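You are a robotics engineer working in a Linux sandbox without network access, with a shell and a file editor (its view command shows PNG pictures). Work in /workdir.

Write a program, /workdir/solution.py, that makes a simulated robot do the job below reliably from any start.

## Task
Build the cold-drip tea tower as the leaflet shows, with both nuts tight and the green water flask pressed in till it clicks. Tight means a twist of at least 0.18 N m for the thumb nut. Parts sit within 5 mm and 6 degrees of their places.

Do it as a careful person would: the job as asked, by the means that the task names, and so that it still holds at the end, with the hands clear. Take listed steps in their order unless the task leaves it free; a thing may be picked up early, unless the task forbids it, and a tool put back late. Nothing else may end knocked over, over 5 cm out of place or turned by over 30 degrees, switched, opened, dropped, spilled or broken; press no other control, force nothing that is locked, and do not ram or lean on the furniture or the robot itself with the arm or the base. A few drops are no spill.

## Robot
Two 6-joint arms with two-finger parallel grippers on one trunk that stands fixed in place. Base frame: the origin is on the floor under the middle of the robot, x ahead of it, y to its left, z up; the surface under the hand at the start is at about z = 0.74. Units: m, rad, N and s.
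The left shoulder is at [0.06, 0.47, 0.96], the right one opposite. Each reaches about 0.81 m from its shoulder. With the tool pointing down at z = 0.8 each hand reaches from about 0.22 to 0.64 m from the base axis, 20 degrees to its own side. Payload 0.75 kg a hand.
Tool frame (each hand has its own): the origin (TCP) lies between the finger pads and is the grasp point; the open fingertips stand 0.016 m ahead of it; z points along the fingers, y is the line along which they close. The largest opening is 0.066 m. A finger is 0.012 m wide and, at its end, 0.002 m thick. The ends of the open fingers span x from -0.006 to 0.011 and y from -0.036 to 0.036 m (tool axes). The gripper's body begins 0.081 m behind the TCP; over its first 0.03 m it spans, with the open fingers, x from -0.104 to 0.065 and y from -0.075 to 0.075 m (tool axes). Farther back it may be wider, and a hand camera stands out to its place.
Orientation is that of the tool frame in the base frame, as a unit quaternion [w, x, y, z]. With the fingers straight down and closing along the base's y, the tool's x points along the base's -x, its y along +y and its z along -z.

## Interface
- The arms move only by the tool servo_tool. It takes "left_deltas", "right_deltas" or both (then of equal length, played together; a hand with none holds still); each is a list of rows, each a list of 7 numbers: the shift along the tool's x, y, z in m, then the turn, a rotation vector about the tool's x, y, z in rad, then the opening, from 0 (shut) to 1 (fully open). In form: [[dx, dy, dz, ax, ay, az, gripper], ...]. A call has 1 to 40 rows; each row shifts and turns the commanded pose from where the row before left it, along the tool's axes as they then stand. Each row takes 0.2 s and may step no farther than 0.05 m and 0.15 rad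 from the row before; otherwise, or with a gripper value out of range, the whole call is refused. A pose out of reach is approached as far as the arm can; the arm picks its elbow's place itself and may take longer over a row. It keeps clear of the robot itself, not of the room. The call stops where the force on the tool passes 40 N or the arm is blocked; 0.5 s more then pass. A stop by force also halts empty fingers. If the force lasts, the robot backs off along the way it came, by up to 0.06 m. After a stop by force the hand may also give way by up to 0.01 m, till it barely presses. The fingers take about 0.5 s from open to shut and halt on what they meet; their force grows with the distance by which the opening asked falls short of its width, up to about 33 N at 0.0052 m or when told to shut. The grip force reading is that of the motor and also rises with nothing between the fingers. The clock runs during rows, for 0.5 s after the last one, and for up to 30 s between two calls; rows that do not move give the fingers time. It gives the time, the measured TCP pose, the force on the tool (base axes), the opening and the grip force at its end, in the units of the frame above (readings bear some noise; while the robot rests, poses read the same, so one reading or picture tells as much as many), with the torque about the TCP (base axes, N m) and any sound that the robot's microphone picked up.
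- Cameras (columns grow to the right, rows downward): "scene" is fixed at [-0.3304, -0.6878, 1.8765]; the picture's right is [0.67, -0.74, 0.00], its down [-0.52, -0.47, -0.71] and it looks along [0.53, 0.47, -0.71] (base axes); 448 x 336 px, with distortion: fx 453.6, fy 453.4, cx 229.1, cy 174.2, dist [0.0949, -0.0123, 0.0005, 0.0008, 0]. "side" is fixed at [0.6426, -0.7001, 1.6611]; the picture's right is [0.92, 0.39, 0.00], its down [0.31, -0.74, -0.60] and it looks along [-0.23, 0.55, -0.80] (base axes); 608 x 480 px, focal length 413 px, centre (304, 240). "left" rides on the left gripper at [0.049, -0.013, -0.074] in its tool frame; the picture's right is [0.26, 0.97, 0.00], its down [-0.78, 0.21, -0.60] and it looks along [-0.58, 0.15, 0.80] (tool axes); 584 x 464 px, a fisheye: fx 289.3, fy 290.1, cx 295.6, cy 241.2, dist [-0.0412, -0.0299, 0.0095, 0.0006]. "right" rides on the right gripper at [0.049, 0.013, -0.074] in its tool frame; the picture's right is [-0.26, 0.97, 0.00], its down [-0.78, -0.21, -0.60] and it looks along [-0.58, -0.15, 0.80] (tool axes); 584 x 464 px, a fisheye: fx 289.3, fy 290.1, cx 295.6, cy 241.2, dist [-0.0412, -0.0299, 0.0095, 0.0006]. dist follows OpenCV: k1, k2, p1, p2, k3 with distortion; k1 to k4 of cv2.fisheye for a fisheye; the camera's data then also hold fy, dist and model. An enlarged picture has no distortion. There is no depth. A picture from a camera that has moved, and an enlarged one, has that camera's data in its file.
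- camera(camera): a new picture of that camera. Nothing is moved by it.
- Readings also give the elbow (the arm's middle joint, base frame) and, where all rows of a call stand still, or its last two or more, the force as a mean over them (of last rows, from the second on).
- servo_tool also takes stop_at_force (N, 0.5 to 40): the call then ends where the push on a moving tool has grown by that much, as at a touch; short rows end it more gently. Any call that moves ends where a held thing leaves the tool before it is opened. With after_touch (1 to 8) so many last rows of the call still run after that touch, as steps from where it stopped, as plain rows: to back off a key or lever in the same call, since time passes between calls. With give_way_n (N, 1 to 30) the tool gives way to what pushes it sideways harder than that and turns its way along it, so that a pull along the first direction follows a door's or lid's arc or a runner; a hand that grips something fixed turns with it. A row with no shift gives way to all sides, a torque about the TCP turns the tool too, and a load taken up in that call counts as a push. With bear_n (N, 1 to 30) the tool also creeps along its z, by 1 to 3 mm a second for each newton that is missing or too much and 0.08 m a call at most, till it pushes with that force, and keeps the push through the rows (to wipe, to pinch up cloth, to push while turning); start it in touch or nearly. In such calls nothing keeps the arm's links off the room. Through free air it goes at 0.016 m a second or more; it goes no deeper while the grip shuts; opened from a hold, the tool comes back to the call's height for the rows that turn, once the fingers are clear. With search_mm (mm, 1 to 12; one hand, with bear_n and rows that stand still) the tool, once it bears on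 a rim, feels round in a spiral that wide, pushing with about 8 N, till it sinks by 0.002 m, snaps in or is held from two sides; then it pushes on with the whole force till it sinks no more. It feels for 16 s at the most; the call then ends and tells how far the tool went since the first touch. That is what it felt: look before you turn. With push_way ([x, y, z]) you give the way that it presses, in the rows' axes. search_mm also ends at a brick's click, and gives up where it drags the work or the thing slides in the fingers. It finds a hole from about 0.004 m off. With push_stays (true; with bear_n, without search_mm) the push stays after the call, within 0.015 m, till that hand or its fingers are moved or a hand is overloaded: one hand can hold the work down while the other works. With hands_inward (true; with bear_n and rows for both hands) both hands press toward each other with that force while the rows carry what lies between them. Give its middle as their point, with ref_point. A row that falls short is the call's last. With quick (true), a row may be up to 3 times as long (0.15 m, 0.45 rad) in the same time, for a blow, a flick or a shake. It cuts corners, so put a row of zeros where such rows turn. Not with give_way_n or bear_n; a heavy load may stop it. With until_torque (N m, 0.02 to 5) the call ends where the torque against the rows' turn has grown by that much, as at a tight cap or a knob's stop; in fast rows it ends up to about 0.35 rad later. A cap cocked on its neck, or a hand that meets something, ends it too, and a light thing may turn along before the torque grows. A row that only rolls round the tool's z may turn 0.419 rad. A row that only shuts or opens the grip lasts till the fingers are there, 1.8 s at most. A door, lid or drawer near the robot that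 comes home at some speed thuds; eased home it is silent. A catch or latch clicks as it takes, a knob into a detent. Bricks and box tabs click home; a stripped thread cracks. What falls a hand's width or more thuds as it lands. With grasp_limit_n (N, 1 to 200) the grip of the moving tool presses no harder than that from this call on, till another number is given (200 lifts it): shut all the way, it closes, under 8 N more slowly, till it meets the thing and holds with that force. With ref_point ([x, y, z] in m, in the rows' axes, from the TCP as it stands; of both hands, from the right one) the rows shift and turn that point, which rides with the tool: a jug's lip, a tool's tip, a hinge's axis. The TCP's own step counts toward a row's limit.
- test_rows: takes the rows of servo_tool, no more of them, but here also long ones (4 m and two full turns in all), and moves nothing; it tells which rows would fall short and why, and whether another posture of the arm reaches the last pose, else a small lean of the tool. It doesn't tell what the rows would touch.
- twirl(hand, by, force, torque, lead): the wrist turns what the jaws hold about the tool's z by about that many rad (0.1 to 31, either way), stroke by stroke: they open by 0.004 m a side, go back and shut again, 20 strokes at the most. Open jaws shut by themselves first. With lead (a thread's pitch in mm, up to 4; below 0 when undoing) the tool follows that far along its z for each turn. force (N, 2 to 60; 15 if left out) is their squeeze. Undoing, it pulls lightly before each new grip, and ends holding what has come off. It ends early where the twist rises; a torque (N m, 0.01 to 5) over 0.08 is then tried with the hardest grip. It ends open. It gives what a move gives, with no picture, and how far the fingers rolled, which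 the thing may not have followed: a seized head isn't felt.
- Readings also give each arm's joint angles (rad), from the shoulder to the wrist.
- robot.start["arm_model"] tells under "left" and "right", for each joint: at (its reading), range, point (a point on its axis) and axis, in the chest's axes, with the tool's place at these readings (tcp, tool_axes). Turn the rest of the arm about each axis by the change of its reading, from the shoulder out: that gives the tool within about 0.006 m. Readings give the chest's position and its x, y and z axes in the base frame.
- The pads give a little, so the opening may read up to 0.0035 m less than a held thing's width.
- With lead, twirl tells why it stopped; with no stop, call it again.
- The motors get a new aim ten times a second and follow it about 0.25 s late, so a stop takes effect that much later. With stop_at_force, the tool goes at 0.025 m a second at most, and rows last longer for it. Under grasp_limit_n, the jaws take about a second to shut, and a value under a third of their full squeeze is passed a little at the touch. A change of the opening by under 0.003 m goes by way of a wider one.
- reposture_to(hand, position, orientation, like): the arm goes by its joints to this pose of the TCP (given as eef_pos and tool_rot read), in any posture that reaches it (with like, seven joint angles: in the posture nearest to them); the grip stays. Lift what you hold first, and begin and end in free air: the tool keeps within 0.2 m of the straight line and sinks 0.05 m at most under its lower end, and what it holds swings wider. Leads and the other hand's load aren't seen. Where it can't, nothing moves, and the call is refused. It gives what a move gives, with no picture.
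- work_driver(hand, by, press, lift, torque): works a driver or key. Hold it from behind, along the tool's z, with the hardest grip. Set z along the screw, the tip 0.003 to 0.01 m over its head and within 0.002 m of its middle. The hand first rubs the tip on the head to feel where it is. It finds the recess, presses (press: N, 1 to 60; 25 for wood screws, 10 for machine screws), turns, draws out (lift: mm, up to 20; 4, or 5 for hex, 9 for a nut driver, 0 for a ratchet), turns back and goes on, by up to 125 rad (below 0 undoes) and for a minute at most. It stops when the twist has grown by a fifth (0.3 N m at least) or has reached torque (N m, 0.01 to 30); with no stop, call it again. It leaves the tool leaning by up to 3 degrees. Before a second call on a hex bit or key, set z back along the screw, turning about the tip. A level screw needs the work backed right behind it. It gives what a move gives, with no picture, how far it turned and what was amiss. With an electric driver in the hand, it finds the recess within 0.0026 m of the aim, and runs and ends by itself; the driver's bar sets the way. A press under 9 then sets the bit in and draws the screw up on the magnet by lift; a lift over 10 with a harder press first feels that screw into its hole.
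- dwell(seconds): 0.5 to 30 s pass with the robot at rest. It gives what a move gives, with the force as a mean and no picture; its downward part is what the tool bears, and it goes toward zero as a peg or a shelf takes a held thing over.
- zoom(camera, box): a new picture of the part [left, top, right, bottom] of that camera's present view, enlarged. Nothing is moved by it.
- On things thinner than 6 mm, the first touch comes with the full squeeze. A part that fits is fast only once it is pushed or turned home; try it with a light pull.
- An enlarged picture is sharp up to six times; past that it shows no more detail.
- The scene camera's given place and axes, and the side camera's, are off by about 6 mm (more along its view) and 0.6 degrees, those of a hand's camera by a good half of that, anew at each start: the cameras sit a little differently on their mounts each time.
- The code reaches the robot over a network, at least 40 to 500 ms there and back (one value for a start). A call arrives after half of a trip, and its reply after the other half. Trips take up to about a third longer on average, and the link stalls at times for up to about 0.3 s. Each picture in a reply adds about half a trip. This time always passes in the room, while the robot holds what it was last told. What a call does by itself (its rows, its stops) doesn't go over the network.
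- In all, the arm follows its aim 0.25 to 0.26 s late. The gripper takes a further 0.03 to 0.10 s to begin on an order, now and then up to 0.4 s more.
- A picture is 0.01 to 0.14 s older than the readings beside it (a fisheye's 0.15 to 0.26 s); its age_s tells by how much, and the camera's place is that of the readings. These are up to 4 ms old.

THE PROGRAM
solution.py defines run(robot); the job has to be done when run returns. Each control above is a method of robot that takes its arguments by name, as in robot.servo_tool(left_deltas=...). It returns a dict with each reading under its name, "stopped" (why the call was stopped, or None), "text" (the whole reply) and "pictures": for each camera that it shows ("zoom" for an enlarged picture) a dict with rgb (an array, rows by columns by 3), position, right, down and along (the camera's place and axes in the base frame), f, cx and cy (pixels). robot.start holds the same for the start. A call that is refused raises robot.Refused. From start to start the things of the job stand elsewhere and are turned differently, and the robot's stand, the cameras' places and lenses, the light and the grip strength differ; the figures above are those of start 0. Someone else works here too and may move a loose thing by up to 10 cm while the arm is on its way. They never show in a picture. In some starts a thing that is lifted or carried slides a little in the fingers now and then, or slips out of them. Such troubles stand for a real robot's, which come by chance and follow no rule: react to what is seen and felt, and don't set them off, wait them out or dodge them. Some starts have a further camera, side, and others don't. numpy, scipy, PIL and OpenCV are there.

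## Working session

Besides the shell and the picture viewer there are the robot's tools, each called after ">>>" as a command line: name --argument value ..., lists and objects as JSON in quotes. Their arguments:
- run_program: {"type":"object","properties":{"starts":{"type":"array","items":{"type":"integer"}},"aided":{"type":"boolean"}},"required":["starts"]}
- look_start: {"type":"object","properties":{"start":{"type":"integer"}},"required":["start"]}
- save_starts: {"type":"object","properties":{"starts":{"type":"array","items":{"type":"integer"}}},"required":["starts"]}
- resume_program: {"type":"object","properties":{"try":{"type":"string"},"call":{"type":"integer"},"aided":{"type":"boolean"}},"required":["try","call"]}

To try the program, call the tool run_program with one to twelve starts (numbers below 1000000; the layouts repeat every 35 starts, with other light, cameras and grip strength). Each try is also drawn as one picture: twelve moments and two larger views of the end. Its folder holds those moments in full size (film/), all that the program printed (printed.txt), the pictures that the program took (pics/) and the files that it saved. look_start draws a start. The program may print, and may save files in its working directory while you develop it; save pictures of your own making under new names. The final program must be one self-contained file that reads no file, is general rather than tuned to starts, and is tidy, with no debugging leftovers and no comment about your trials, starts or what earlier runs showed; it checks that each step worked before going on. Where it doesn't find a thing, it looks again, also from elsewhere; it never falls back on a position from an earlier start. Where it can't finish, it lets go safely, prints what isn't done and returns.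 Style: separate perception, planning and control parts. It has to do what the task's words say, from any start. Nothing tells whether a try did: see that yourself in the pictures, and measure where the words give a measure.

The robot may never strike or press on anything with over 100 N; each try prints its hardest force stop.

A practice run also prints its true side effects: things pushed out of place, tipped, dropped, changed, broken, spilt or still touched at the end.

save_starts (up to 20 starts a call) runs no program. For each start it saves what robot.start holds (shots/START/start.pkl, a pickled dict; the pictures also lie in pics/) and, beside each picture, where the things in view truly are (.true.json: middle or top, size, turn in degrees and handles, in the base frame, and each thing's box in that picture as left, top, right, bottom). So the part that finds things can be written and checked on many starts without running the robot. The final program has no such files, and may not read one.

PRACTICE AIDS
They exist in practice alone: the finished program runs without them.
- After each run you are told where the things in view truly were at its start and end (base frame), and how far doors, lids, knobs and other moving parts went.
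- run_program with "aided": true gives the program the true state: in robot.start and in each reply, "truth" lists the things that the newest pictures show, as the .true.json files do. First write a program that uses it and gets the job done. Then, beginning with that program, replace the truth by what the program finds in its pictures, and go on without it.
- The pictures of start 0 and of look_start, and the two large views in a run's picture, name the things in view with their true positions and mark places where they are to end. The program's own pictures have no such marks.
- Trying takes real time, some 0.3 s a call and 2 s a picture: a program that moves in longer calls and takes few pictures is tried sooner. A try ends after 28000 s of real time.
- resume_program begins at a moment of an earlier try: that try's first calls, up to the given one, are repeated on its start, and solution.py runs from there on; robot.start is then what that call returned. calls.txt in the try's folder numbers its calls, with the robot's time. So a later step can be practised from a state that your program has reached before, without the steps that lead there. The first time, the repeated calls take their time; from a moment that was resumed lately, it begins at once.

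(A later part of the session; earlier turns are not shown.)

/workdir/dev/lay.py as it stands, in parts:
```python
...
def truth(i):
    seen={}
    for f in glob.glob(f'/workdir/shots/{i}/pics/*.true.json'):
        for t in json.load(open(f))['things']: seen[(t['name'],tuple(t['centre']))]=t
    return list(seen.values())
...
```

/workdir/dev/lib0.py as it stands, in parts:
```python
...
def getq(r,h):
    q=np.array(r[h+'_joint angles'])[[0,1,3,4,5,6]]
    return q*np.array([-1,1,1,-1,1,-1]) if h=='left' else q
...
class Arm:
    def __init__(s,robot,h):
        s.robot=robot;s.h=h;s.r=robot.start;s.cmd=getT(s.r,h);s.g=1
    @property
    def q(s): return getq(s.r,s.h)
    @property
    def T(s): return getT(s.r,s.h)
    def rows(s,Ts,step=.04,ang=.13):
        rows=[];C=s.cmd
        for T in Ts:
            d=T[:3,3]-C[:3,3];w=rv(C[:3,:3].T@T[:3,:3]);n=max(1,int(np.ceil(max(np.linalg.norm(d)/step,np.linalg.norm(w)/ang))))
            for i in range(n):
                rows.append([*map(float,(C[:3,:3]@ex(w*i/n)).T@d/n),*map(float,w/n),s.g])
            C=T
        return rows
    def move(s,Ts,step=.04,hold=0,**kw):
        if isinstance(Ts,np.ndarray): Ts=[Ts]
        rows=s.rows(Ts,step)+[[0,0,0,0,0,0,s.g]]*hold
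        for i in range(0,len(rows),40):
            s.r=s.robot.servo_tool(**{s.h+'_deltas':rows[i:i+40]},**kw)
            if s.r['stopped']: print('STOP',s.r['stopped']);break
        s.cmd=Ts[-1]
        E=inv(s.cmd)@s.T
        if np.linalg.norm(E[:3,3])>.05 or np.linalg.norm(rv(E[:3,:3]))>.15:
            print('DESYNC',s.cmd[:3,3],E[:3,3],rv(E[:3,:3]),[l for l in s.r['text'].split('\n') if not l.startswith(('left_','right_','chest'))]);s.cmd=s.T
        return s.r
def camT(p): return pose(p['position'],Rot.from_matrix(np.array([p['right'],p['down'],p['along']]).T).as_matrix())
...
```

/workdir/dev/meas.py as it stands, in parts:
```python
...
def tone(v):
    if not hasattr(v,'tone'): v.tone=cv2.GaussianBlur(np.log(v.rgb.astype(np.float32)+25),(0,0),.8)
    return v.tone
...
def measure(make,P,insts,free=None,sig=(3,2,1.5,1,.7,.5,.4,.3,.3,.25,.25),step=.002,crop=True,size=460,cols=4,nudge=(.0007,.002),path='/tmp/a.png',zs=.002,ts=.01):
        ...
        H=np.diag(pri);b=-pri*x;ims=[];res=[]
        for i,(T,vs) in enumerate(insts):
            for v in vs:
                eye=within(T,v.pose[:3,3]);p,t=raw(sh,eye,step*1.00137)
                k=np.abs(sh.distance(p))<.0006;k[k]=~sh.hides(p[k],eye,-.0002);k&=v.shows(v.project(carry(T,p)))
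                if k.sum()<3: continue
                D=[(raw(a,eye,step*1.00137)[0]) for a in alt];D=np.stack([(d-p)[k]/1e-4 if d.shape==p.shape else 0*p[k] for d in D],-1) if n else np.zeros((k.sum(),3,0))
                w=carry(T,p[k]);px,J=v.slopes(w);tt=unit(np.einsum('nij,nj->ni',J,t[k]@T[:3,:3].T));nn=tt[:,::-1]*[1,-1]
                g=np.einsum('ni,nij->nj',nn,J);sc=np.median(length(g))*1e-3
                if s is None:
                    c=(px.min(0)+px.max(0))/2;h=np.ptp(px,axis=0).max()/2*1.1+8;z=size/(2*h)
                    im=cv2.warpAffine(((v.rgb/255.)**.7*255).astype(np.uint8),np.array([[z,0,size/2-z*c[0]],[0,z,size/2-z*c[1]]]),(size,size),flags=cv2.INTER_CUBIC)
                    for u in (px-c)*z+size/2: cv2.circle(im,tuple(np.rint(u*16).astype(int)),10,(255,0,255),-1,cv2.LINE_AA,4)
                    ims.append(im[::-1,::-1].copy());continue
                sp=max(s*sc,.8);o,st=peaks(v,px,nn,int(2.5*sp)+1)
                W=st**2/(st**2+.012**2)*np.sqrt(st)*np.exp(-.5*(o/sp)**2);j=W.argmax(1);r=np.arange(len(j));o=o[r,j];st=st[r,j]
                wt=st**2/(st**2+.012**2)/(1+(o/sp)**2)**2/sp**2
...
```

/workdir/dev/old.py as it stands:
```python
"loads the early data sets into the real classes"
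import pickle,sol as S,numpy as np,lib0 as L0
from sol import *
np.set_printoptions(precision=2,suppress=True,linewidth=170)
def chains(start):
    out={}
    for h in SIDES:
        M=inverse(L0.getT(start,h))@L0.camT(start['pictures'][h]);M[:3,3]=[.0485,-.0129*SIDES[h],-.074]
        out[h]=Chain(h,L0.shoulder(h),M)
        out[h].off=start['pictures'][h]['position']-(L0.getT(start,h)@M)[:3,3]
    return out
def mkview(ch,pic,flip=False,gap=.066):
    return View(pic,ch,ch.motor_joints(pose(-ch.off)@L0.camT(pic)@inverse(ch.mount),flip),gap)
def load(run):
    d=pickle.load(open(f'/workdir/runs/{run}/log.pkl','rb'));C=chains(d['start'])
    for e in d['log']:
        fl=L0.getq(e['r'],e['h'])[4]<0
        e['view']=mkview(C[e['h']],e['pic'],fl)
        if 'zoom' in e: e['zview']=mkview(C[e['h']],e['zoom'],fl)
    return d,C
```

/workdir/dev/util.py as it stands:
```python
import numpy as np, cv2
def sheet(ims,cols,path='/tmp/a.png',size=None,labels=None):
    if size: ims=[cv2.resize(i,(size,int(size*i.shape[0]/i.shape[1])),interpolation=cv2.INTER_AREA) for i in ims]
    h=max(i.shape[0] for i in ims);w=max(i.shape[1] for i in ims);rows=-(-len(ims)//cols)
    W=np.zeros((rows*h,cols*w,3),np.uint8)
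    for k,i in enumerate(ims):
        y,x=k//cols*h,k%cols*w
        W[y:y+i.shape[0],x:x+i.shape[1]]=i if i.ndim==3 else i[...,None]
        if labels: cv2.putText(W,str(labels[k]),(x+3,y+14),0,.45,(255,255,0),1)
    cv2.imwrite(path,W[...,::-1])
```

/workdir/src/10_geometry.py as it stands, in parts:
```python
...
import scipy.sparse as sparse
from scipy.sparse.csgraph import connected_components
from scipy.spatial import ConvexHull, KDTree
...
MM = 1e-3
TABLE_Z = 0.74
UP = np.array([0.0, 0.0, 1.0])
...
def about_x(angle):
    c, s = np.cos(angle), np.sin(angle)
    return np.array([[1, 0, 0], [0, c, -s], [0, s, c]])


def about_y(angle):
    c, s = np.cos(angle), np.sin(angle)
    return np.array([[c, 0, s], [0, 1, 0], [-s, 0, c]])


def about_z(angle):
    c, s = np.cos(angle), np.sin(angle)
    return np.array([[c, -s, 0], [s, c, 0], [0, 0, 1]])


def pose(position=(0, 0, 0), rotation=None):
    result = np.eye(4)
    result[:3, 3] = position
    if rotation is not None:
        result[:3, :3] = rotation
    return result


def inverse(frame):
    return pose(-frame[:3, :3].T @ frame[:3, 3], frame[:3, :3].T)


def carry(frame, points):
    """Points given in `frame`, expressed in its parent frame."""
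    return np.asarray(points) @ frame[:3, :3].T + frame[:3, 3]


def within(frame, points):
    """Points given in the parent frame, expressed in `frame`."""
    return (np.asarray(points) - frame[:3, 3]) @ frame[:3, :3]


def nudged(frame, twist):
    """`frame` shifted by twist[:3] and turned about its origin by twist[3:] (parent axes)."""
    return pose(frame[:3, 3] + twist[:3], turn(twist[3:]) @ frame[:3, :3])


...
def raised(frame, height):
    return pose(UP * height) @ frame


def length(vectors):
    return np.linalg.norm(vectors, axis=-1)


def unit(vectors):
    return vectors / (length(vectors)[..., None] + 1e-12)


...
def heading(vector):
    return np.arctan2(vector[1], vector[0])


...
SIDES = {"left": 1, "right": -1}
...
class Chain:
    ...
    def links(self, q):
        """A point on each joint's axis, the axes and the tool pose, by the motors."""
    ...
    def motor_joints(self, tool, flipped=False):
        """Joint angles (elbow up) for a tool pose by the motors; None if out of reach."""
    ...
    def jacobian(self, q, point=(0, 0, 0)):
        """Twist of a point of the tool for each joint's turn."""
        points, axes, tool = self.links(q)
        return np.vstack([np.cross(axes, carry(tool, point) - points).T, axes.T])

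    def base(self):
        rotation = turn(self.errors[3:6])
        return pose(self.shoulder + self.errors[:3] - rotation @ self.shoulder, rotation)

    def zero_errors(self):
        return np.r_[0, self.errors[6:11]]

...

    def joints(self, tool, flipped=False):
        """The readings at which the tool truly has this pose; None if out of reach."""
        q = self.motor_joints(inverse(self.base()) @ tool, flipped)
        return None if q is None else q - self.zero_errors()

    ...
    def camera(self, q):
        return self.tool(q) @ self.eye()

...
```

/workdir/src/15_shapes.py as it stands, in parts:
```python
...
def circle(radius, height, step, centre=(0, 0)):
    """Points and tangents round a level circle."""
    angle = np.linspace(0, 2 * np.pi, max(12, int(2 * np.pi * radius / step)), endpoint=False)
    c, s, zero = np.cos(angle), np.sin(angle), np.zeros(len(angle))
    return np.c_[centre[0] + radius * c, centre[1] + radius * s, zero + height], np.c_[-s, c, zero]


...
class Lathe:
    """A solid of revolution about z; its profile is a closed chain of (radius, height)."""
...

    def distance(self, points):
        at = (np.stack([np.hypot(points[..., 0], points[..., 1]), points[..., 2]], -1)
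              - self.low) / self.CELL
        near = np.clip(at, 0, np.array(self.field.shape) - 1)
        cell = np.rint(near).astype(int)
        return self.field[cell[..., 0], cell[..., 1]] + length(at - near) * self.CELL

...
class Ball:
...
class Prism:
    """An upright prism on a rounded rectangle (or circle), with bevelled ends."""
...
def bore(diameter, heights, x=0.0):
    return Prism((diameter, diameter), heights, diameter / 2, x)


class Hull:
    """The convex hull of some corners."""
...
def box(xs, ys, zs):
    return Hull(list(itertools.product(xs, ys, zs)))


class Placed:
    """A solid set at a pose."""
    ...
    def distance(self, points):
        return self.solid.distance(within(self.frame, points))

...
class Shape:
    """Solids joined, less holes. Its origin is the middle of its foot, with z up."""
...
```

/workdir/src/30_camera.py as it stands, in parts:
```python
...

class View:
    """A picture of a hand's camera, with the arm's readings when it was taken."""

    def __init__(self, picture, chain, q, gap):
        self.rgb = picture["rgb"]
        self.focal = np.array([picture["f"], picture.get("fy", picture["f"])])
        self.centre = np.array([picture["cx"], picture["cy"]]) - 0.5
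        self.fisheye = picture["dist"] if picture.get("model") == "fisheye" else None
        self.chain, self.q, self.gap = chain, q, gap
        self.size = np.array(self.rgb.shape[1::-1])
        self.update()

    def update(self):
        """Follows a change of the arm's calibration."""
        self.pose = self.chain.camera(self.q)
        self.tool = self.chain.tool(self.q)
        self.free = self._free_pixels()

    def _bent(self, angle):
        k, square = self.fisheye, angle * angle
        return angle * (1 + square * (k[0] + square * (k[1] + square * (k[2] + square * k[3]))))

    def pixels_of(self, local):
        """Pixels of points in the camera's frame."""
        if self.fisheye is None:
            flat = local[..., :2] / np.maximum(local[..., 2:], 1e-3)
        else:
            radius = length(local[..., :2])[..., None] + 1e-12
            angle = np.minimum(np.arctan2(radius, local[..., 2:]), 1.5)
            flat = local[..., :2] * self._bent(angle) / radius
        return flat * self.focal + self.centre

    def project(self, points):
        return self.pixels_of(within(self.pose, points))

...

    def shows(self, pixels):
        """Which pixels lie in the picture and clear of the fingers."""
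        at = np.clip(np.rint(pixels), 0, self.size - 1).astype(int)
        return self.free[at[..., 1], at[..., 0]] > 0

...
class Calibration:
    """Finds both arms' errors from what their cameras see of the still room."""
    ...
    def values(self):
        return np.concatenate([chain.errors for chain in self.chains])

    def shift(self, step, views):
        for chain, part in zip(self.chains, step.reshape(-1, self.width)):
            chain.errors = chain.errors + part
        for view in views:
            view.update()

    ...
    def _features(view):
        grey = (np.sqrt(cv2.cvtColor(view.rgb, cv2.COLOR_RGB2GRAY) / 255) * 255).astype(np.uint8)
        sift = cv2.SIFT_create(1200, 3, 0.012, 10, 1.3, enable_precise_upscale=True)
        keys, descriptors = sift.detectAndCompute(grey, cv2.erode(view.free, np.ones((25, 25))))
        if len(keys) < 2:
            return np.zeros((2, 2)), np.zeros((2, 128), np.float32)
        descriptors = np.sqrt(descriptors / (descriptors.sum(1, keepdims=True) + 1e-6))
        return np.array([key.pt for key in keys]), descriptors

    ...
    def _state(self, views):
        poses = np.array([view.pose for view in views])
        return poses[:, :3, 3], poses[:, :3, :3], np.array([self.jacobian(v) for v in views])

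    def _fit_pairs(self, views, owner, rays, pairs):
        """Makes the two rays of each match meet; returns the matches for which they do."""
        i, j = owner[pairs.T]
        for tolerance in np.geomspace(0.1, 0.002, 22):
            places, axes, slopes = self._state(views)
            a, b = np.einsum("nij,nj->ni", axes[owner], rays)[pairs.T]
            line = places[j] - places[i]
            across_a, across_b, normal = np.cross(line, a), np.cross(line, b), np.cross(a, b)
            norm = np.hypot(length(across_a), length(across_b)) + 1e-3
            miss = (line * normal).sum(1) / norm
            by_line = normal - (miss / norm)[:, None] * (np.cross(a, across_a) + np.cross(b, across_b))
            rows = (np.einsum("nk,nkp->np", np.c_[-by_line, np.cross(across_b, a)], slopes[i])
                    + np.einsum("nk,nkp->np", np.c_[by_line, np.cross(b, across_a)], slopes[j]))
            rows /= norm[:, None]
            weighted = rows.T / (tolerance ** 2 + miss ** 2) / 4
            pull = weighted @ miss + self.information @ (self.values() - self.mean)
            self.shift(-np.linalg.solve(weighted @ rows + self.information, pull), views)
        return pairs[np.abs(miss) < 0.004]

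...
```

```bash
cd /workdir && cat > src/20_parts.py <<'E'

# ======================================================================================
# Geometry: the robot's body
# ======================================================================================

FINGER = Hull([(x, y, z) for x, z, ys in (
    (-3, 16, (0, 2)), (9, 16, (0, 2)), (-21, -38, (4, 23)), (20, -38, (4, 23)),
    (-27, -58, (6, 27)), (23, -58, (6, 27)), (-21, -80, (6, 27)), (21, -80, (6, 27))) for y in ys])
FINGER_PIECES = (FINGER, box((15, 30), (5, 27), (-64, -44)))
HAND_PIECES = (
    box((-20, 20), (-76, 76), (-110, -80)),
    box((-34, 34), (-34, 34), (-225, -85)),
    Hull([(x, y, z) for x, z in ((-35, -110), (-88, -94), (-103, -100), (-113, -122), (-72, -144),
                                 (-35, -137)) for y in (-24, 24)]))
CAMERA_PIECE = Hull([(x, y, z) for x, z in ((30, -86), (58, -76), (66, -87), (53, -99), (30, -94))
                     for y in (-12, 12)])
ARM_PIECE = box((-30, 30), (-34, 34), (-30, 300))
PLATFORM = box((-400, 205), (-700, 700), (600, 835))


def finger_frames(gap):
    """The frames of the two fingers in the tool frame; one is the other's mirror image."""
    return [pose((0, side * gap / 2, 0), np.diag([1, side, 1])) for side in (1, -1)]


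def hand_pieces(side, gap):
    """The hand's solids in the tool frame: the fingers first."""
    return ([Placed(piece, frame) for piece in FINGER_PIECES for frame in finger_frames(gap)]
            + [Placed(piece, pose()) for piece in HAND_PIECES]
            + [Placed(CAMERA_PIECE, pose((0, -14 * MM * SIDES[side], 0)))])


def arm_pieces(chain, q, gap):
    """The solids of a hand, its forearm and its upper arm in the base frame."""
    tool = chain.tool(q)
    return ([Placed(piece.solid, tool @ piece.frame) for piece in hand_pieces(chain.side, gap)]
            + [Placed(ARM_PIECE, frame) for frame in chain.limbs(q)])


# ======================================================================================
# Geometry: the parts
# ======================================================================================

POST_OFFSET = 68


class Kind:
    """What is known of a kind of part beforehand.

    `tint` is its colour against the mat's, as the logarithms of red/green, blue/green and
    brightness. `period` is the least turn that leaves it the same: 0 if it is round.
    """

    def __init__(self, name, shape, tint, period=0.0, rest=None):
        self.name, self.shape, self.period = name, shape, period
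        self.tint = np.array(tint)
        self.rest = pose() if rest is None else rest


def square(width, heights, x=0.0, bevel=0.0):
    return Prism((width, width), heights, bevel, x, bevel)


def board(*holes):
    return Shape(Prism((180, 56), (0, 12), 8.5, bevel=1), holes=holes)


PLINTH = Kind("marble plinth", Shape(
    Prism((190, 110), (0, 30), 12, bevel=2),
    holes=[square(17, (7, 30), x) for x in (POST_OFFSET, -POST_OFFSET)] + [bore(64, (25, 30))]),
    (0.1, -0.25, -0.2), np.pi)
POST = Kind("post", Shape(
    square(13, (0, 4)), square(16, (2, 24), bevel=0.5), square(22, (22, 133), bevel=0.5),
    square(16, (131, 251), bevel=0.5), Lathe((0, 249), (3.9, 249), (3.9, 276), (0, 277))),
    (0.55, -0.45, -0.4), np.pi / 2, pose((-0.1385, 0, 11 * MM), about_y(np.pi / 2)))
SQUARE_SHELF = Kind("square-holed shelf", board(
    *[square(17.4, (0, 12), x) for x in (POST_OFFSET, -POST_OFFSET)], bore(37.6, (0, 12))),
    (0.55, -0.45, -0.3), np.pi)
ROUND_SHELF = Kind("round-holed shelf", board(
    *[bore(10.2, (0, 12), x) for x in (POST_OFFSET, -POST_OFFSET)], bore(23.3, (0, 12))),
    (0.55, -0.45, -0.3), np.pi)
CARAFE = Kind("glass carafe", Shape(Lathe(
    (0, 0), (28.5, 0), (30.5, 2), (30.5, 52), (25, 66), (25, 85), (21.5, 85), (21.5, 66), (27, 52),
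    (27, 5), (0, 5))), (0.0, -0.12, -0.1))
FUNNEL = Kind("china funnel", Shape(Lathe(
    (4, 0), (18, 0), (20, 8), (27, 8), (27, 20), (26, 20), (4, 5))), (0.2, -0.3, 0.3))
CHAMBER = Kind("leaf chamber", Shape(Lathe(
    (0, 0), (16.5, 0), (17.5, 10), (24, 10), (27, 16), (27, 75), (23.3, 75), (23.3, 18), (0, 14))),
    (0.8, -1.0, -0.5))
SIEVE = Kind("sieve", Shape(Lathe(
    (0, 0), (20.5, 0), (22, 2), (22, 48), (27, 48), (27, 57), (26, 58), (19, 58), (19, 48),
    (20.5, 46), (20.5, 2), (0, 2))), (0.15, -0.2, -0.1))
TEA_BALL = Kind("tea ball", Shape(Ball(13.5)), (0.1, -0.6, -0.5))
SPREADER = Kind("drip spreader", Shape(Lathe(
    (0, 0), (16.5, 0), (17.5, 6), (26, 6), (26, 17), (23, 17), (20, 9), (0, 8))), (-0.3, 0.25, -0.3))
NUT = Kind("thumb nut", Shape(Lathe(
    (4.2, 0), (13.7, 0), (13.7, 16), (6.9, 24), (0, 26), (0, 16), (4.2, 16))), (0.4, -0.9, -0.2))
DRIPPER = Kind("brass dripper", Shape(
    Lathe((0, 0), (10, 0), (10.5, 16), (22, 16), (22, 40), (17.4, 40), (16, 38), (16, 24), (0, 24)),
    Placed(Lathe((0, 20), (2.5, 20), (2.5, 28), (5.8, 28), (5.8, 33.6), (0, 33.6)),
           pose(UP * 25 * MM, about_x(np.pi / 2)))), (0.4, -0.9, 0.0), 2 * np.pi)
FLASK = Kind("green water flask", Shape(Lathe(
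    (0, 0), (15.5, 0), (15.5, 15), (30, 30), (30, 88), (26.5, 88), (26.5, 31), (3, 15), (0, 15))),
    (-0.4, -0.45, -0.5))
LID = Kind("walnut lid", Shape(
    Lathe((0, 0), (24, 0), (25, 8), (0, 8)), Prism((60, 60), (7, 13), 30, bevel=1),
    Prism((16, 16), (10, 27), 8, bevel=1.5)), (0.55, -0.45, -0.3))
DISH = Kind("tiny dish", Shape(Lathe(
    (0, 0), (18, 0), (27.5, 12), (25.5, 12), (17, 3), (0, 3))), (0.1, -0.3, 0.3))
STOCK = {PLINTH: 1, POST: 2, SQUARE_SHELF: 1, ROUND_SHELF: 1, CARAFE: 1, FUNNEL: 1, CHAMBER: 1,
         SIEVE: 1, TEA_BALL: 1, SPREADER: 1, NUT: 2, DRIPPER: 1, FLASK: 1, LID: 1, DISH: 1}


class Thing(Placed):
    """A part, and where it is believed to be."""

    def __init__(self, kind, frame):
        super().__init__(kind.shape, frame)
        self.kind = kind


E
python - <<'E'
s=open('/workdir/src/15_shapes.py').read()
s=s.replace('''    def distance(self, points):
        return self.solid.distance(within(self.frame, points))
''','''    @property
    def middle(self):
        return carry(self.frame, self.solid.middle)

    def distance(self, points):
        return self.solid.distance(within(self.frame, points))

    def hides(self, points, eye, margin):
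        return self.solid.hides(within(self.frame, points), within(self.frame, eye), margin)
''')
open('/workdir/src/15_shapes.py','w').write(s)
s=open('/workdir/src/10_geometry.py').read()
s=s.replace('''    def joints(self, tool''','''    def limbs(self, q):
        """The true frames of the forearm and the upper arm, with z along them."""
        points, axes, _ = self.links(q + self.zero_errors())
        ways = unit(points[2:4] - points[1:3])
        return [self.base() @ pose(start, np.c_[np.cross(axes[1], way), axes[1], way])
                for start, way in zip(points[2:0:-1], ways[::-1])]

    def joints(self, tool''')
open('/workdir/src/10_geometry.py','w').write(s)
s=open('/workdir/src/30_camera.py').read()
a=s.index('class View:');b=s.index('    def _bent')
s=s[:a]+'''class View:
    """A picture of a hand's camera, with both arms' readings when it was taken."""

    def __init__(self, picture, own, other):
        self.rgb = picture["rgb"]
        self.focal = np.array([picture["f"], picture.get("fy", picture["f"])])
        self.centre = np.array([picture["cx"], picture["cy"]]) - 0.5
        self.fisheye = picture["dist"] if picture.get("model") == "fisheye" else None
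        self.chain, self.q, self.gap = own
        self.other = other
        self.size = np.array(self.rgb.shape[1::-1])
        self.tone = cv2.GaussianBlur(np.log(self.rgb + np.float32(25)), (0, 0), 0.7)
        self.update()

    def update(self):
        """Follows a change of the arm's calibration."""
        self.frame = self.chain.camera(self.q)

    @property
    def eye(self):
        return self.frame[:3, 3]

    def robot_pieces(self):
        """The solids of the robot that may be in the way."""
        return arm_pieces(self.chain, self.q, self.gap)[:4] + arm_pieces(*self.other)

'''+s[b:]
a=s.index('    def shows');b=s.index('\n\n# ====',a)
s=s[:a]+'''    def shows(self, pixels, border=4):
        """Which pixels lie in the picture."""
        inside = ((pixels > border) & (pixels < self.size - 1 - border)).all(-1)
        if self.fisheye is not None:
            inside &= length(pixels - self.centre) < self.focal[0] - border
        return inside

    def free_pixels(self, border):
        """A mask of the picture, less the robot and a border round it."""
        free = self.shows(np.dstack(np.meshgrid(*map(np.arange, self.size))), 0).astype(np.uint8)
        for piece in self.robot_pieces():
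            corners = within(self.frame, carry(piece.frame, piece.solid.corners))
            local = np.linspace(corners[:, None], corners[None], 12).reshape(-1, 3)
            local = local[local[:, 2] > 0.3 * length(local)]
            if len(local) > 2:
                cv2.fillConvexPoly(free, cv2.convexHull(self.pixels_of(local).astype(np.int32)), 0)
        return cv2.erode(free, np.ones((2 * border + 1,) * 2, np.uint8))
'''+s[b:]
s=s.replace('within(self.pose','within(self.frame').replace('view.pose for','view.frame for').replace("cv2.erode(view.free, np.ones((25, 25)))","view.free_pixels(16)")
open('/workdir/src/30_camera.py','w').write(s)
s=open('/workdir/dev/old.py').read()
s=s.replace("flip=False,gap=.066):","flip=False,gap=.066,other=None):").replace("View(pic,ch,ch.motor_joints(pose(-ch.off)@L0.camT(pic)@inverse(ch.mount),flip),gap)","View(pic,(ch,ch.motor_joints(pose(-ch.off)@L0.camT(pic)@inverse(ch.mount),flip),gap),other)")
s=s.replace("e['pic'],fl)","e['pic'],fl,other=o)").replace("e['zoom'],fl)","e['zoom'],fl,other=o)").replace("        fl=L0","        oh='left' if e['h']=='right' else 'right';o=(C[oh],L0.getq(e['r'],oh),.066)\n        fl=L0")
open('/workdir/dev/old.py','w').write(s)
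E
cat > src/35_edges.py <<'E'
# ======================================================================================
# Perception: fitting parts to the edges in pictures
# ======================================================================================

class Outline:
    """The edges of one thing that one view should show."""

    FAINT = 0.008

    def __init__(self, thing, view, screens):
        self.thing, self.view = thing, view
        eye = within(thing.frame, view.eye)
        step = np.clip(5 * length(eye - thing.solid.middle) / view.focal[0], 2 * MM, 4 * MM)
        points, tangents = thing.solid.edges(eye, step)
        places = carry(thing.frame, points)
        keep = view.shows(view.project(places)) & (np.abs((unit(eye - points) * tangents).sum(1)) < 0.97)
        for screen in screens:
            if screen is not thing and keep.any() and self._may_hide(screen):
                keep[keep] = ~screen.hides(places[keep], view.eye, self._margin(screen))
        self.points, self.tangents = points[keep], tangents[keep]

    @staticmethod
    def _margin(screen):
        return -0.2 * MM if isinstance(screen, Thing) else 1.0 * MM

    def _may_hide(self, screen):
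        ways = np.array([screen.middle, self.thing.middle]) - self.view.eye
        reaches = np.array([screen.solid.reach, self.thing.solid.reach]) / length(ways)
        apart = np.arccos(np.clip(unit(ways[0]) @ unit(ways[1]), -1, 1))
        return reaches.max() > 1 or apart < np.arcsin(reaches).sum()

    def match(self, tolerance):
        """Looks across each edge point for the likeliest edge in the picture.

        Gives the points, the pixels by which they move across the edge for a shift, the
        pixels by which they miss, the tolerance in pixels and how clear the edges are.
        """
        places = carry(self.thing.frame, self.points)
        pixels, slopes = self.view.slopes(places)
        along = unit(np.einsum("nij,nj->ni", slopes, self.tangents @ self.thing.frame[:3, :3].T))
        across = along[:, ::-1] * [1, -1]
        rates = np.einsum("ni,nij->nj", across, slopes)
        spread = np.clip(tolerance * length(rates), 0.7, 24)
        reach = int(2.5 * spread.max()) + 3
        steps = np.arange(-reach, reach + 1)
        line = pixels[:, None] + steps[:, None] * across[:, None]
        strip = np.mean([cv2.remap(self.view.tone, np.float32(line + aside * along[:, None]), None,
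                                   cv2.INTER_LINEAR, borderMode=cv2.BORDER_REPLICATE)
                         for aside in (-2.4, -1.2, 0, 1.2, 2.4)], 0)
        contrast = length(strip[:, 2:] - strip[:, :-2]) / 2
        before, here, after = contrast[:, :-2], contrast[:, 1:-1], contrast[:, 2:]
        peak = (here > before) & (here >= after)
        offsets = steps[2:-2] + peak * (before - after) / (2 * np.minimum(before - 2 * here + after, -1e-6))
        clear = peak * here ** 2 / (here ** 2 + (1.5 * self.FAINT) ** 2)
        best = (clear * np.sqrt(here) * np.exp(-0.5 * (offsets / spread[:, None]) ** 2)).argmax(1)
        rows = np.arange(len(best))
        return places, rates, offsets[rows, best], spread, clear[rows, best]

    def support(self):
        """For each edge point, how well the picture bears it out: 0 to 1."""
        _, _, miss, spread, clear = self.match(0.6 * MM)
        return np.minimum(2 * clear, 1) * np.exp(-0.5 * (miss / spread) ** 2)


def outlines_of(things, views, screens):
    found = [Outline(thing, view, pieces + list(screens))
             for view, pieces in ((view, view.robot_pieces()) for view in views) for thing in things
             if view.shows(view.project(carry(thing.frame, thing.solid.skin))).any()]
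    return [outline for outline in found if len(outline.points) >= 6]


def support_of(thing, outlines):
    """The share of a thing's edge points that the pictures bear out, and their number."""
    shares = [outline.support() for outline in outlines if outline.thing is thing]
    return (np.concatenate(shares).mean(), sum(map(len, shares))) if shares else (0.0, 0)


class Fit:
    """Moves things and cameras, each within its spread, till edges and pictures agree.

    `spreads` gives for each thing and view that may move six standard deviations: of the
    shift of its middle and of its turn, in base axes.
    """

    def __init__(self, things, views, screens, spreads, calibration=None):
        self.things, self.views, self.screens, self.calibration = things, views, screens, calibration
        self.slots = {body: slice(6 * i, 6 * i + 6) for i, body in enumerate(spreads)}
        self.prior = np.diag(np.concatenate(list(spreads.values())) ** -2.0)
        self.moved = np.zeros(len(self.prior))
        self.arms = slice(len(self.prior), None)
        if calibration:
            self.prior = block_diag(self.prior, calibration.information)
            self.moved = np.r_[self.moved, calibration.values() - calibration.mean]
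        self.information, self.outlines = self.prior, []

    def solve(self, tolerance, finest=0.3 * MM):
        count = 3 + int(3 * np.log(tolerance / finest))
        for k, tolerance in enumerate(np.r_[np.geomspace(tolerance, finest, count), finest]):
            if k in (0, count // 2):
                self.outlines = outlines_of(self.things, self.views, self.screens)
            self._step(tolerance)
        return self

    def support(self, thing):
        return support_of(thing, self.outlines)

    def doubt(self, thing, point):
        """The standard deviations of the place of a point of a thing."""
        slot = self.slots[thing]
        lever = np.c_[np.eye(3), np.cross(np.eye(3), thing.middle - point)]
        return np.sqrt(np.diag(lever @ np.linalg.inv(self.information)[slot, slot] @ lever.T))

    def _step(self, tolerance):
        information, pull = self.prior.copy(), -self.prior @ self.moved
        for outline in self.outlines:
            thing, view = outline.thing, outline.view
            places, rates, miss, spread, clear = outline.match(tolerance)
            rows = np.zeros((len(miss), len(pull)))
            by_camera = -np.c_[rates, np.cross(places - view.eye, rates)]
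            if thing in self.slots:
                rows[:, self.slots[thing]] = np.c_[rates, np.cross(places - thing.middle, rates)]
            if view in self.slots:
                rows[:, self.slots[view]] = by_camera
            elif self.calibration:
                rows[:, self.arms] = by_camera @ self.calibration.jacobian(view)
            weighted = rows.T * (clear / (1 + (miss / spread) ** 2) ** 2 / spread ** 2 / 2)
            information += weighted @ rows
            pull += weighted @ miss
        step = np.linalg.solve(information, pull)
        self.information, self.moved = information, self.moved + step
        for body, slot in self.slots.items():
            pivot = pose(body.middle if isinstance(body, Thing) else body.eye)
            body.frame = nudged(pivot, step[slot]) @ inverse(pivot) @ body.frame
        if self.calibration:
            self.calibration.shift(step[self.arms], self.views)


def spread_of(level, height, tilt, yaw):
    return np.array([level, level, height, tilt, tilt, yaw])


# ======================================================================================
# Perception: finding parts on the table
# ======================================================================================

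def tint_of(tone):
    return np.stack([tone[..., 0] - tone[..., 1], tone[..., 2] - tone[..., 1], tone[..., 1]], -1)


class Overview:
    """The table from above, as several views agree on it at each height."""

    CELL, LAYER, COARSE = 1.5 * MM, 3 * MM, 8

    def __init__(self, views, low, high):
        self.low = np.array(low, float)
        self.blocks = np.ceil(np.subtract(high, low) / self.CELL / self.COARSE).astype(int)
        self.views, self.layers = views, {}
        self.pictures = [np.dstack([view.tone - self._mat_tone(view, free), free])
                         for view, free in ((view, view.free_pixels(5)) for view in views)]

    @staticmethod
    def _mat_tone(view, free):
        spots = np.mgrid[0.28:0.7:0.01, -0.55:0.5:0.01, TABLE_Z:1].reshape(3, -1).T
        pixels = view.project(spots)
        columns, rows = pixels[view.shows(pixels)].astype(int).T
        tones = view.tone[rows, columns][free[rows, columns] > 0]
        return np.median(tones if len(tones) > 20 else view.tone.reshape(-1, 3), 0)

    def layer(self, index):
        """The edges (as doubled directions) and the tint that the views show on one level."""
        if index not in self.layers:
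            cells = (np.indices(self.blocks).transpose(1, 2, 0) + 0.5) * self.COARSE - 0.5
            spots = np.dstack([self.low + cells * self.CELL,
                               np.full(self.blocks, TABLE_Z + index * self.LAYER)])
            total = sum(self._rectified(view, picture, spots)
                        for view, picture in zip(self.views, self.pictures))
            mean = total[..., :5] / (total[..., 5:] + 0.05)
            self.layers[index] = cv2.GaussianBlur(mean[..., :2], (0, 0), 0.7), tint_of(mean[..., 2:])
        return self.layers[index]

    def _rectified(self, view, picture, spots):
        sight = view.eye - spots
        worth = np.clip(0.3 * sight[..., 2] / length(sight) ** 2, 0, 1) ** 2
        fine = cv2.resize(np.dstack([view.project(spots), worth]).astype(np.float32), None,
                          fx=self.COARSE, fy=self.COARSE)
        flat = cv2.remap(picture, fine[..., :2], None, cv2.INTER_LINEAR)
        weight = fine[..., 2] * cv2.erode(np.floor(flat[..., 3]), np.ones((3, 3)))
        dx, dy = (cv2.Sobel(flat, -1, *order, scale=1 / 8) for order in ((0, 1), (1, 0)))
        xx, yy, xy = (cv2.transform(a * b, np.ones((1, 4))) for a, b in ((dx, dx), (dy, dy), (dx, dy)))
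        scale = weight / (xx + yy + 0.03 ** 2)
        return np.dstack([(xx - yy) * scale, 2 * xy * scale, flat[..., :3] * weight[..., None], weight])

    def candidates(self, kind, rest, count):
        """The likeliest poses of a part that lies on the table in the pose `rest`."""
        upright = rest[2, 2] ** 2 > 0.99
        period = kind.period if upright else 2 * np.pi
        body = Thing(kind, rest)
        points, tangents = body.edges(np.array([1e-3, 0, 5]), kind.shape.reach / 12)
        top = self.top_of(body)
        best, best_yaw = np.full(self.blocks * self.COARSE, -9, np.float32), 0
        likeness = {}
        for yaw in np.arange(0, period + 1e-3, 3 * MM / kind.shape.reach):
            score = self._edge_score(points @ about_z(yaw).T, tangents @ about_z(yaw).T)
            score += 0.5 * self._tint_score(kind, top @ about_z(yaw).T, likeness)
            best_yaw, best = np.where(score > best, np.float32(yaw), best_yaw), np.maximum(score, best)
        found = []
        for _ in range(count):
            at = np.unravel_index(best.argmax(), best.shape)
            place = [*self.low + np.array(at) * self.CELL, TABLE_Z]
            found.append((best[at], Thing(kind, pose(place, about_z(best_yaw[at])) @ rest)))
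            cv2.circle(best, (int(at[1]), int(at[0])), 12, -9, -1)
        return found

    @staticmethod
    def top_of(body):
        """Some points of a body that show from above, away from its outline."""
        step = body.solid.reach / 8
        grid = np.mgrid[-8:8.1, -8:8.1].reshape(2, -1).T * step + body.middle[:2]
        heights = np.arange(100, 0, -1) * MM
        columns = np.concatenate(np.broadcast_arrays(grid[:, None], heights[None, :, None]), 2)[..., :3]
        depth = body.distance(columns)
        solid = depth.min(1) < -0.7 * MM
        return columns[solid, (depth[solid] < 0).argmax(1)]

    def _add_shifted(self, total, image, point, factor):
        i, j = np.rint(point[:2] / self.CELL).astype(int)
        rows, columns = total.shape
        if abs(i) < rows and abs(j) < columns:
            total[max(-i, 0):rows - max(i, 0), max(-j, 0):columns - max(j, 0)] += (
                np.float32(factor) * image[max(i, 0):rows + min(i, 0), max(j, 0):columns + min(j, 0)])

    def _edge_score(self, points, tangents):
        total = np.zeros(self.blocks * self.COARSE, np.float32)
        level = np.abs(tangents[:, 2]) < 0.5
        for point, tangent in zip(points[level], tangents[level]):
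            edges, angle = self.layer(round(point[2] / self.LAYER))[0], 2 * heading(tangent)
            self._add_shifted(total, edges[..., 0], point, -np.cos(angle))
            self._add_shifted(total, edges[..., 1], point, -np.sin(angle))
        return total / level.sum()

    def _tint_score(self, kind, points, likeness):
        total = np.zeros(self.blocks * self.COARSE, np.float32)
        for point in points:
            index = round(point[2] / self.LAYER)
            if index not in likeness:
                likeness[index] = tint_likeness(kind, self.layer(index)[1]).astype(np.float32)
            self._add_shifted(total, likeness[index], point, 1)
        return total / len(points)


def tint_likeness(kind, tint):
    spread = np.r_[[0.06 + 0.25 * length(kind.tint[:2])] * 2, 0.45]
    return np.exp(-0.5 * (((tint - kind.tint) / spread) ** 2).sum(-1))


E
sed -i 's/^from scipy.sparse.csgraph/from scipy.linalg import block_diag\nfrom scipy.sparse.csgraph/' src/10_geometry.py
cat > /tmp/t.py <<'E'
from old import *
from util import *
import time
for run in ('004_start0','004_start16','004_start6'):
    d,C=load(run);V=[e['view'] for e in d['log']];V=V[:12]+V[36:48]
    cal=Calibration(C.values());t=time.time();print(cal.solve(V),time.time()-t)
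    pickle.dump((V,C,cal),open(f'/tmp/{run}.pkl','wb'))
O=Overview(V,(.2,-.7),(.9,.7));t=time.time();e,ti=O.layer(4);print(time.time()-t)
e2,t2=O.layer(28)
def col(e,ti):
    g=ti[...,2];rgb=np.exp(np.dstack([ti[...,0]+g,g,ti[...,1]+g]))*150-25
    return [np.clip(rgb,0,255).astype(np.uint8),np.clip(length(e)*300,0,255).astype(np.uint8)]
ims=col(e,ti)+col(e2,t2)
for v in (V[0],V[13]):
    f=v.free_pixels(0);im=((v.rgb/255)**.6*255).astype(np.uint8);im[cv2.morphologyEx(f,cv2.MORPH_GRADIENT,np.ones((2,2)))>0]=(255,0,255);ims.append(im)
sheet(ims,2)
E
./p /tmp/t.py
```

```text
1912 4.41501259803772
2481 5.673234224319458
1085 5.544811725616455
1.0828752517700195
```

View /tmp/a.png

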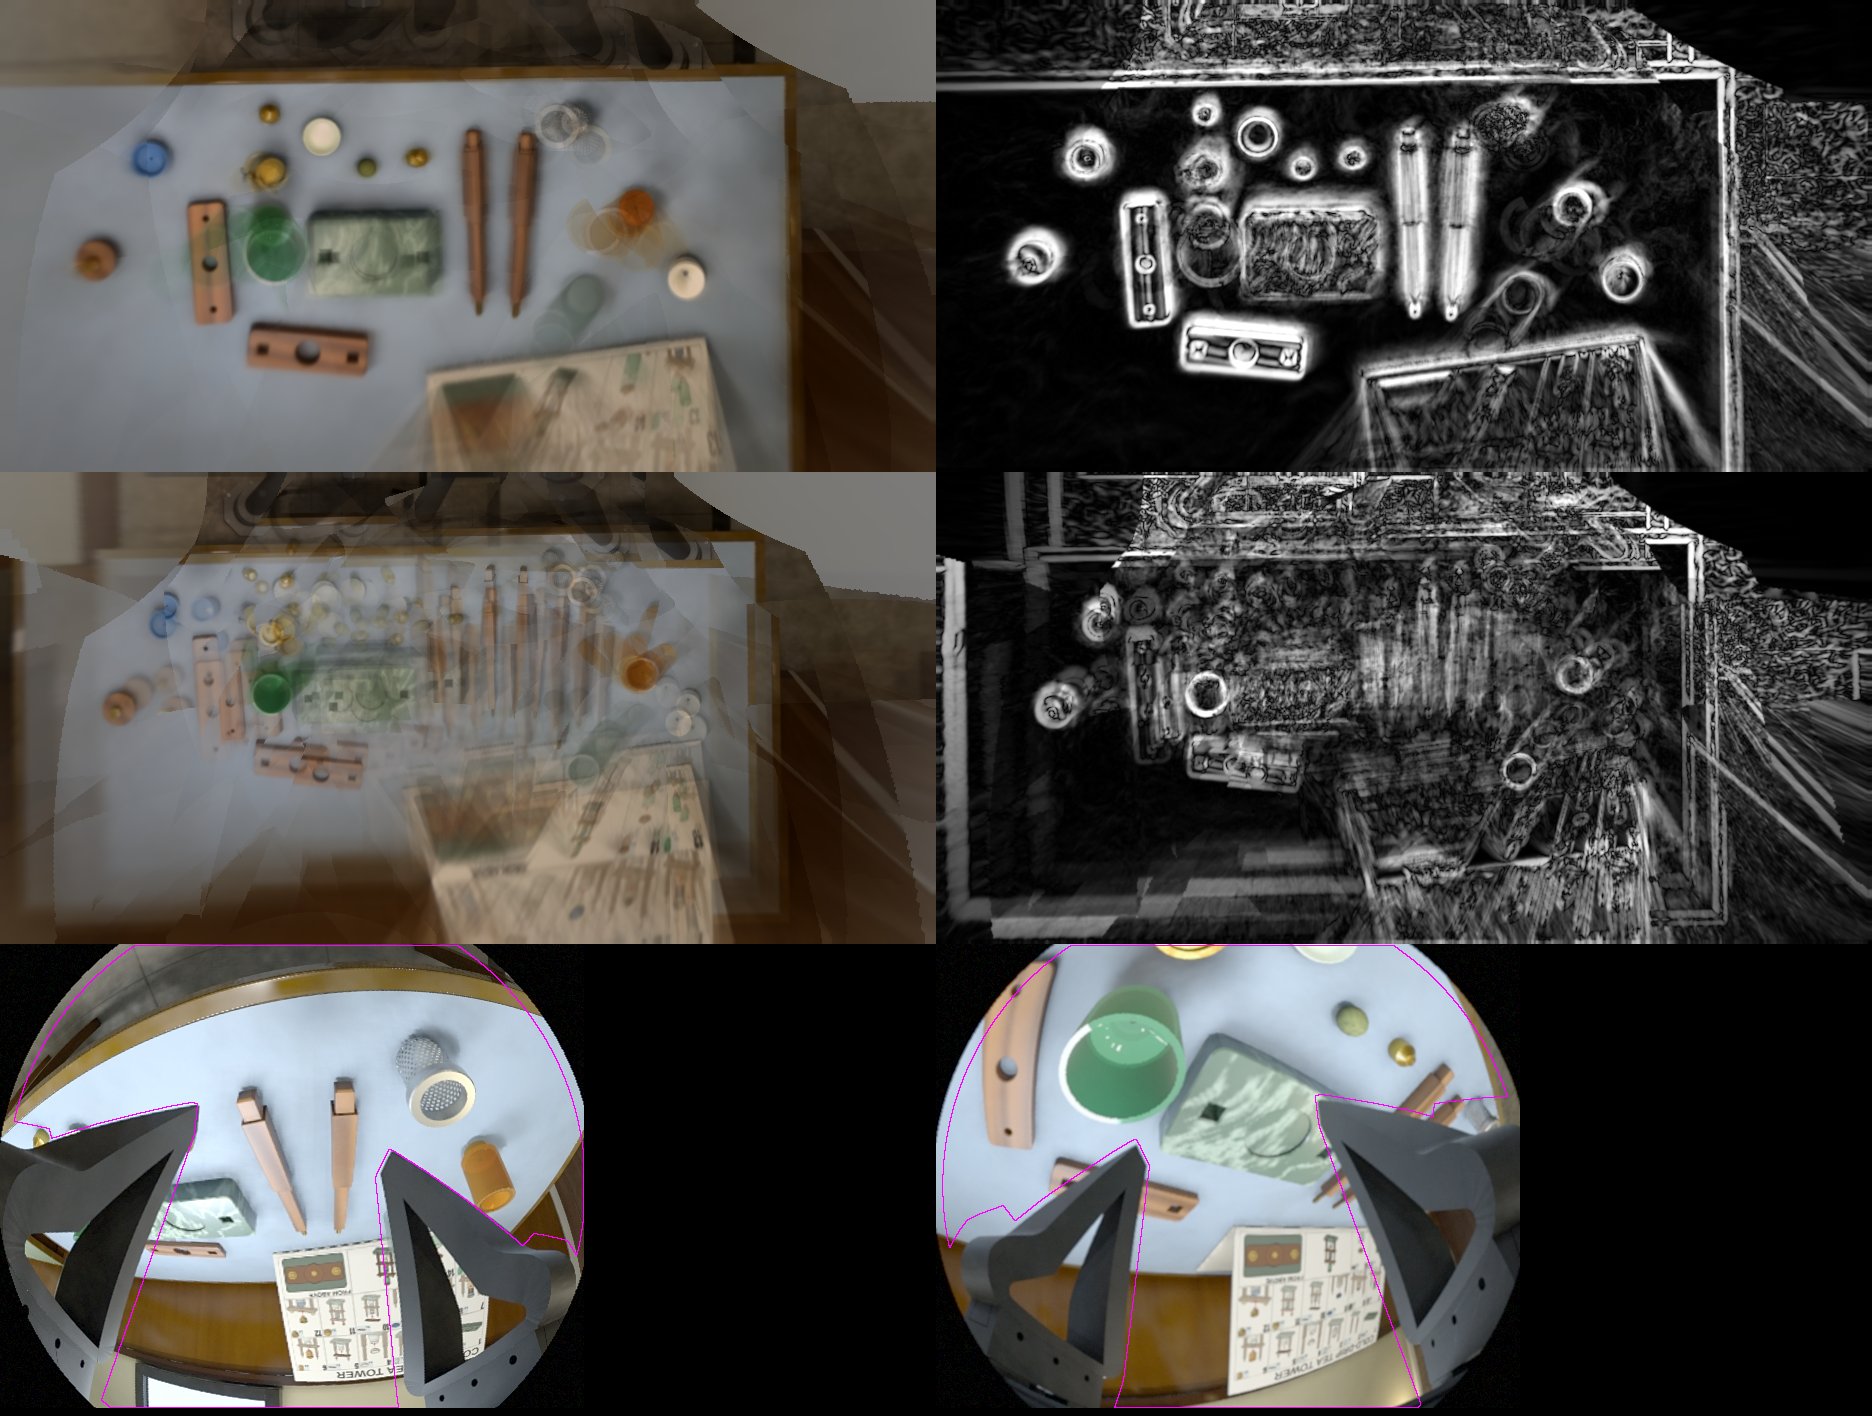

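```bash
cd /workdir && python - <<'E'
s=open('/workdir/src/35_edges.py').read()
s=s.replace("        scale = weight / (xx + yy + 0.03 ** 2)\n","        scale = weight / (cv2.dilate(xx + yy, np.ones((3, 3))) + 0.025 ** 2)\n")
s=s.replace('''            total = sum(self._rectified(view, picture, spots)
                        for view, picture in zip(self.views, self.pictures))
''','''            total = np.zeros((*self.blocks * self.COARSE, 6), np.float32)
            for view, picture in zip(self.views, self.pictures):
                self._add_view(total, view, picture, spots)
''')
s=s.replace('''    def _rectified(self, view, picture, spots):
        sight = view.eye - spots
        worth = np.clip(0.3 * sight[..., 2] / length(sight) ** 2, 0, 1) ** 2
        fine = cv2.resize(np.dstack([view.project(spots), worth]).astype(np.float32), None,
                          fx=self.COARSE, fy=self.COARSE)
''','''    def _add_view(self, total, view, picture, spots):
        sight, pixels, n = view.eye - spots, view.project(spots), self.COARSE
        worth = np.clip(0.3 * sight[..., 2] / length(sight) ** 2, 0, 1) ** 2
        j, i, wide, high = cv2.boundingRect(np.uint8(view.shows(pixels, -10) & (worth > 0.03)))
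        if not wide:
            return
        fine = cv2.resize(np.float32(np.dstack([pixels, worth])[i:i + high, j:j + wide]), None, fx=n, fy=n)
''')
s=s.replace('''        return np.dstack([(xx - yy) * scale, 2 * xy * scale, flat[..., :3] * weight[..., None], weight])
''','''        total[i * n:(i + high) * n, j * n:(j + wide) * n] += cv2.merge(
            [(xx - yy) * scale, 2 * xy * scale] + [plane * weight for plane in cv2.split(flat)])
''')
open('/workdir/src/35_edges.py','w').write(s)
s=open('/workdir/src/20_parts.py').read()
s=s.replace("(4, 23)","(5, 23)").replace("(6, 27)), (23, -58, (6, 27)), (-21, -80, (6, 27)), (21, -80, (6, 27))","(7, 27)), (23, -58, (7, 27)), (-21, -80, (8, 27)), (21, -80, (8, 27))").replace("(5, 27), (-64","(6, 27), (-64")
open('/workdir/src/20_parts.py','w').write(s)
E
cat > /tmp/t.py <<'E'
from old import *
from util import *
import time,lay
for run in ('004_start0','004_start16','004_start6'):
    V,C,cal=pickle.load(open(f'/tmp/{run}.pkl','rb'));T=lay.truth(int(run[9:]))
    d=[t for t in T if 'dish' in t['name']][0];T.append(dict(name='marble plinth',centre=np.array(d['centre'])+[.17,.075,0]))
    O=Overview(V,(.2,-.7),(.9,.7));t=time.time()
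    for k in STOCK:
        c=O.candidates(k,k.rest,4);tr=[np.array(t['centre'][:2]) for t in T if k.name in t['name']]
        s=''
        for sc,th in c:
            e=min(length(th.middle[:2]-x) for x in tr) if tr else 1
            s+=f' {sc:.2f}'
            if e<.025:
                top=O.top_of(Thing(k,raised(th.frame,-.74)));ti=np.array([O.layer(round(p[2]/O.LAYER))[1][tuple(np.rint((p[:2]-O.low)/O.CELL).astype(int))] for p in top])
                s+=f'*({e*1e3:.0f},{np.median(ti,0)})'
        print(k.name[:12].ljust(12),s)
    print(time.time()-t,len(O.layers))
E
./p /tmp/t.py
```

```text
marble plint  0.53*(1,[-0.04 -0.17 -0.04]) 0.43 0.43 0.43
post          0.75*(2,[ 0.33 -0.29 -0.25]) 0.70*(1,[ 0.32 -0.29 -0.32]) 0.65*(22,[ 0.33 -0.29 -0.3 ]) 0.63*(22,[ 0.33 -0.28 -0.25])
square-holed  0.64 0.62*(2,[ 0.27 -0.2  -0.22]) 0.47 0.46
round-holed   0.75*(4,[ 0.36 -0.35 -0.41]) 0.48 0.47 0.46*(19,[ 0.36 -0.35 -0.42])
glass carafe  0.71*(1,[-0.04 -0.06 -0.17]) 0.45 0.45 0.44
china funnel  0.67*(2,[ 0.11 -0.14  0.23]) 0.46 0.40 0.38
leaf chamber  0.62*(1,[ 0.43 -0.63 -0.44]) 0.25 0.23*(17,[ 0.4  -0.68 -0.45]) 0.22*(19,[ 0.41 -0.52 -0.53])
sieve         0.70*(2,[ 0.08 -0.12 -0.05]) 0.54 0.52 0.52
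tea ball      0.81 0.76*(2,[ 0.03 -0.46 -0.25]) 0.75 0.50
drip spreade  0.66*(1,[-0.14  0.19 -0.1 ]) 0.38*(19,[-0.09  0.15 -0.28]) 0.33 0.31
thumb nut     0.63*(2,[ 0.24 -0.67 -0.49]) 0.61*(2,[ 0.2  -0.61 -0.36]) 0.51 0.49
brass drippe  0.62*(6,[ 0.21 -0.67 -0.12]) 0.36 0.34 0.34
green water   0.87*(2,[-0.39 -0.4  -0.26]) 0.43*(18,[-0.41 -0.39 -0.26]) 0.36*(20,[-0.27 -0.32 -0.43]) 0.32*(17,[-0.3  -0.36 -0.3 ])
walnut lid    0.80*(2,[ 0.32 -0.31 -0.3 ]) 0.53 0.52 0.48
tiny dish     0.67*(2,[ 0.05 -0.17  0.34]) 0.55 0.39 0.38
147.51662421226501 19Traceback (most recent call last):
  File "/tmp/t.py", line 6, in <module>
    d=[t for t in T if 'dish' in t['name']][0];T.append(dict(name='marble plinth',centre=np.array(d['centre'])+[.17,.075,0]))
      ~~~~~~~~~~~~~~~~~~~~~~~~~~~~~~~~~~~~~^^^
IndexError: list index out of range
```

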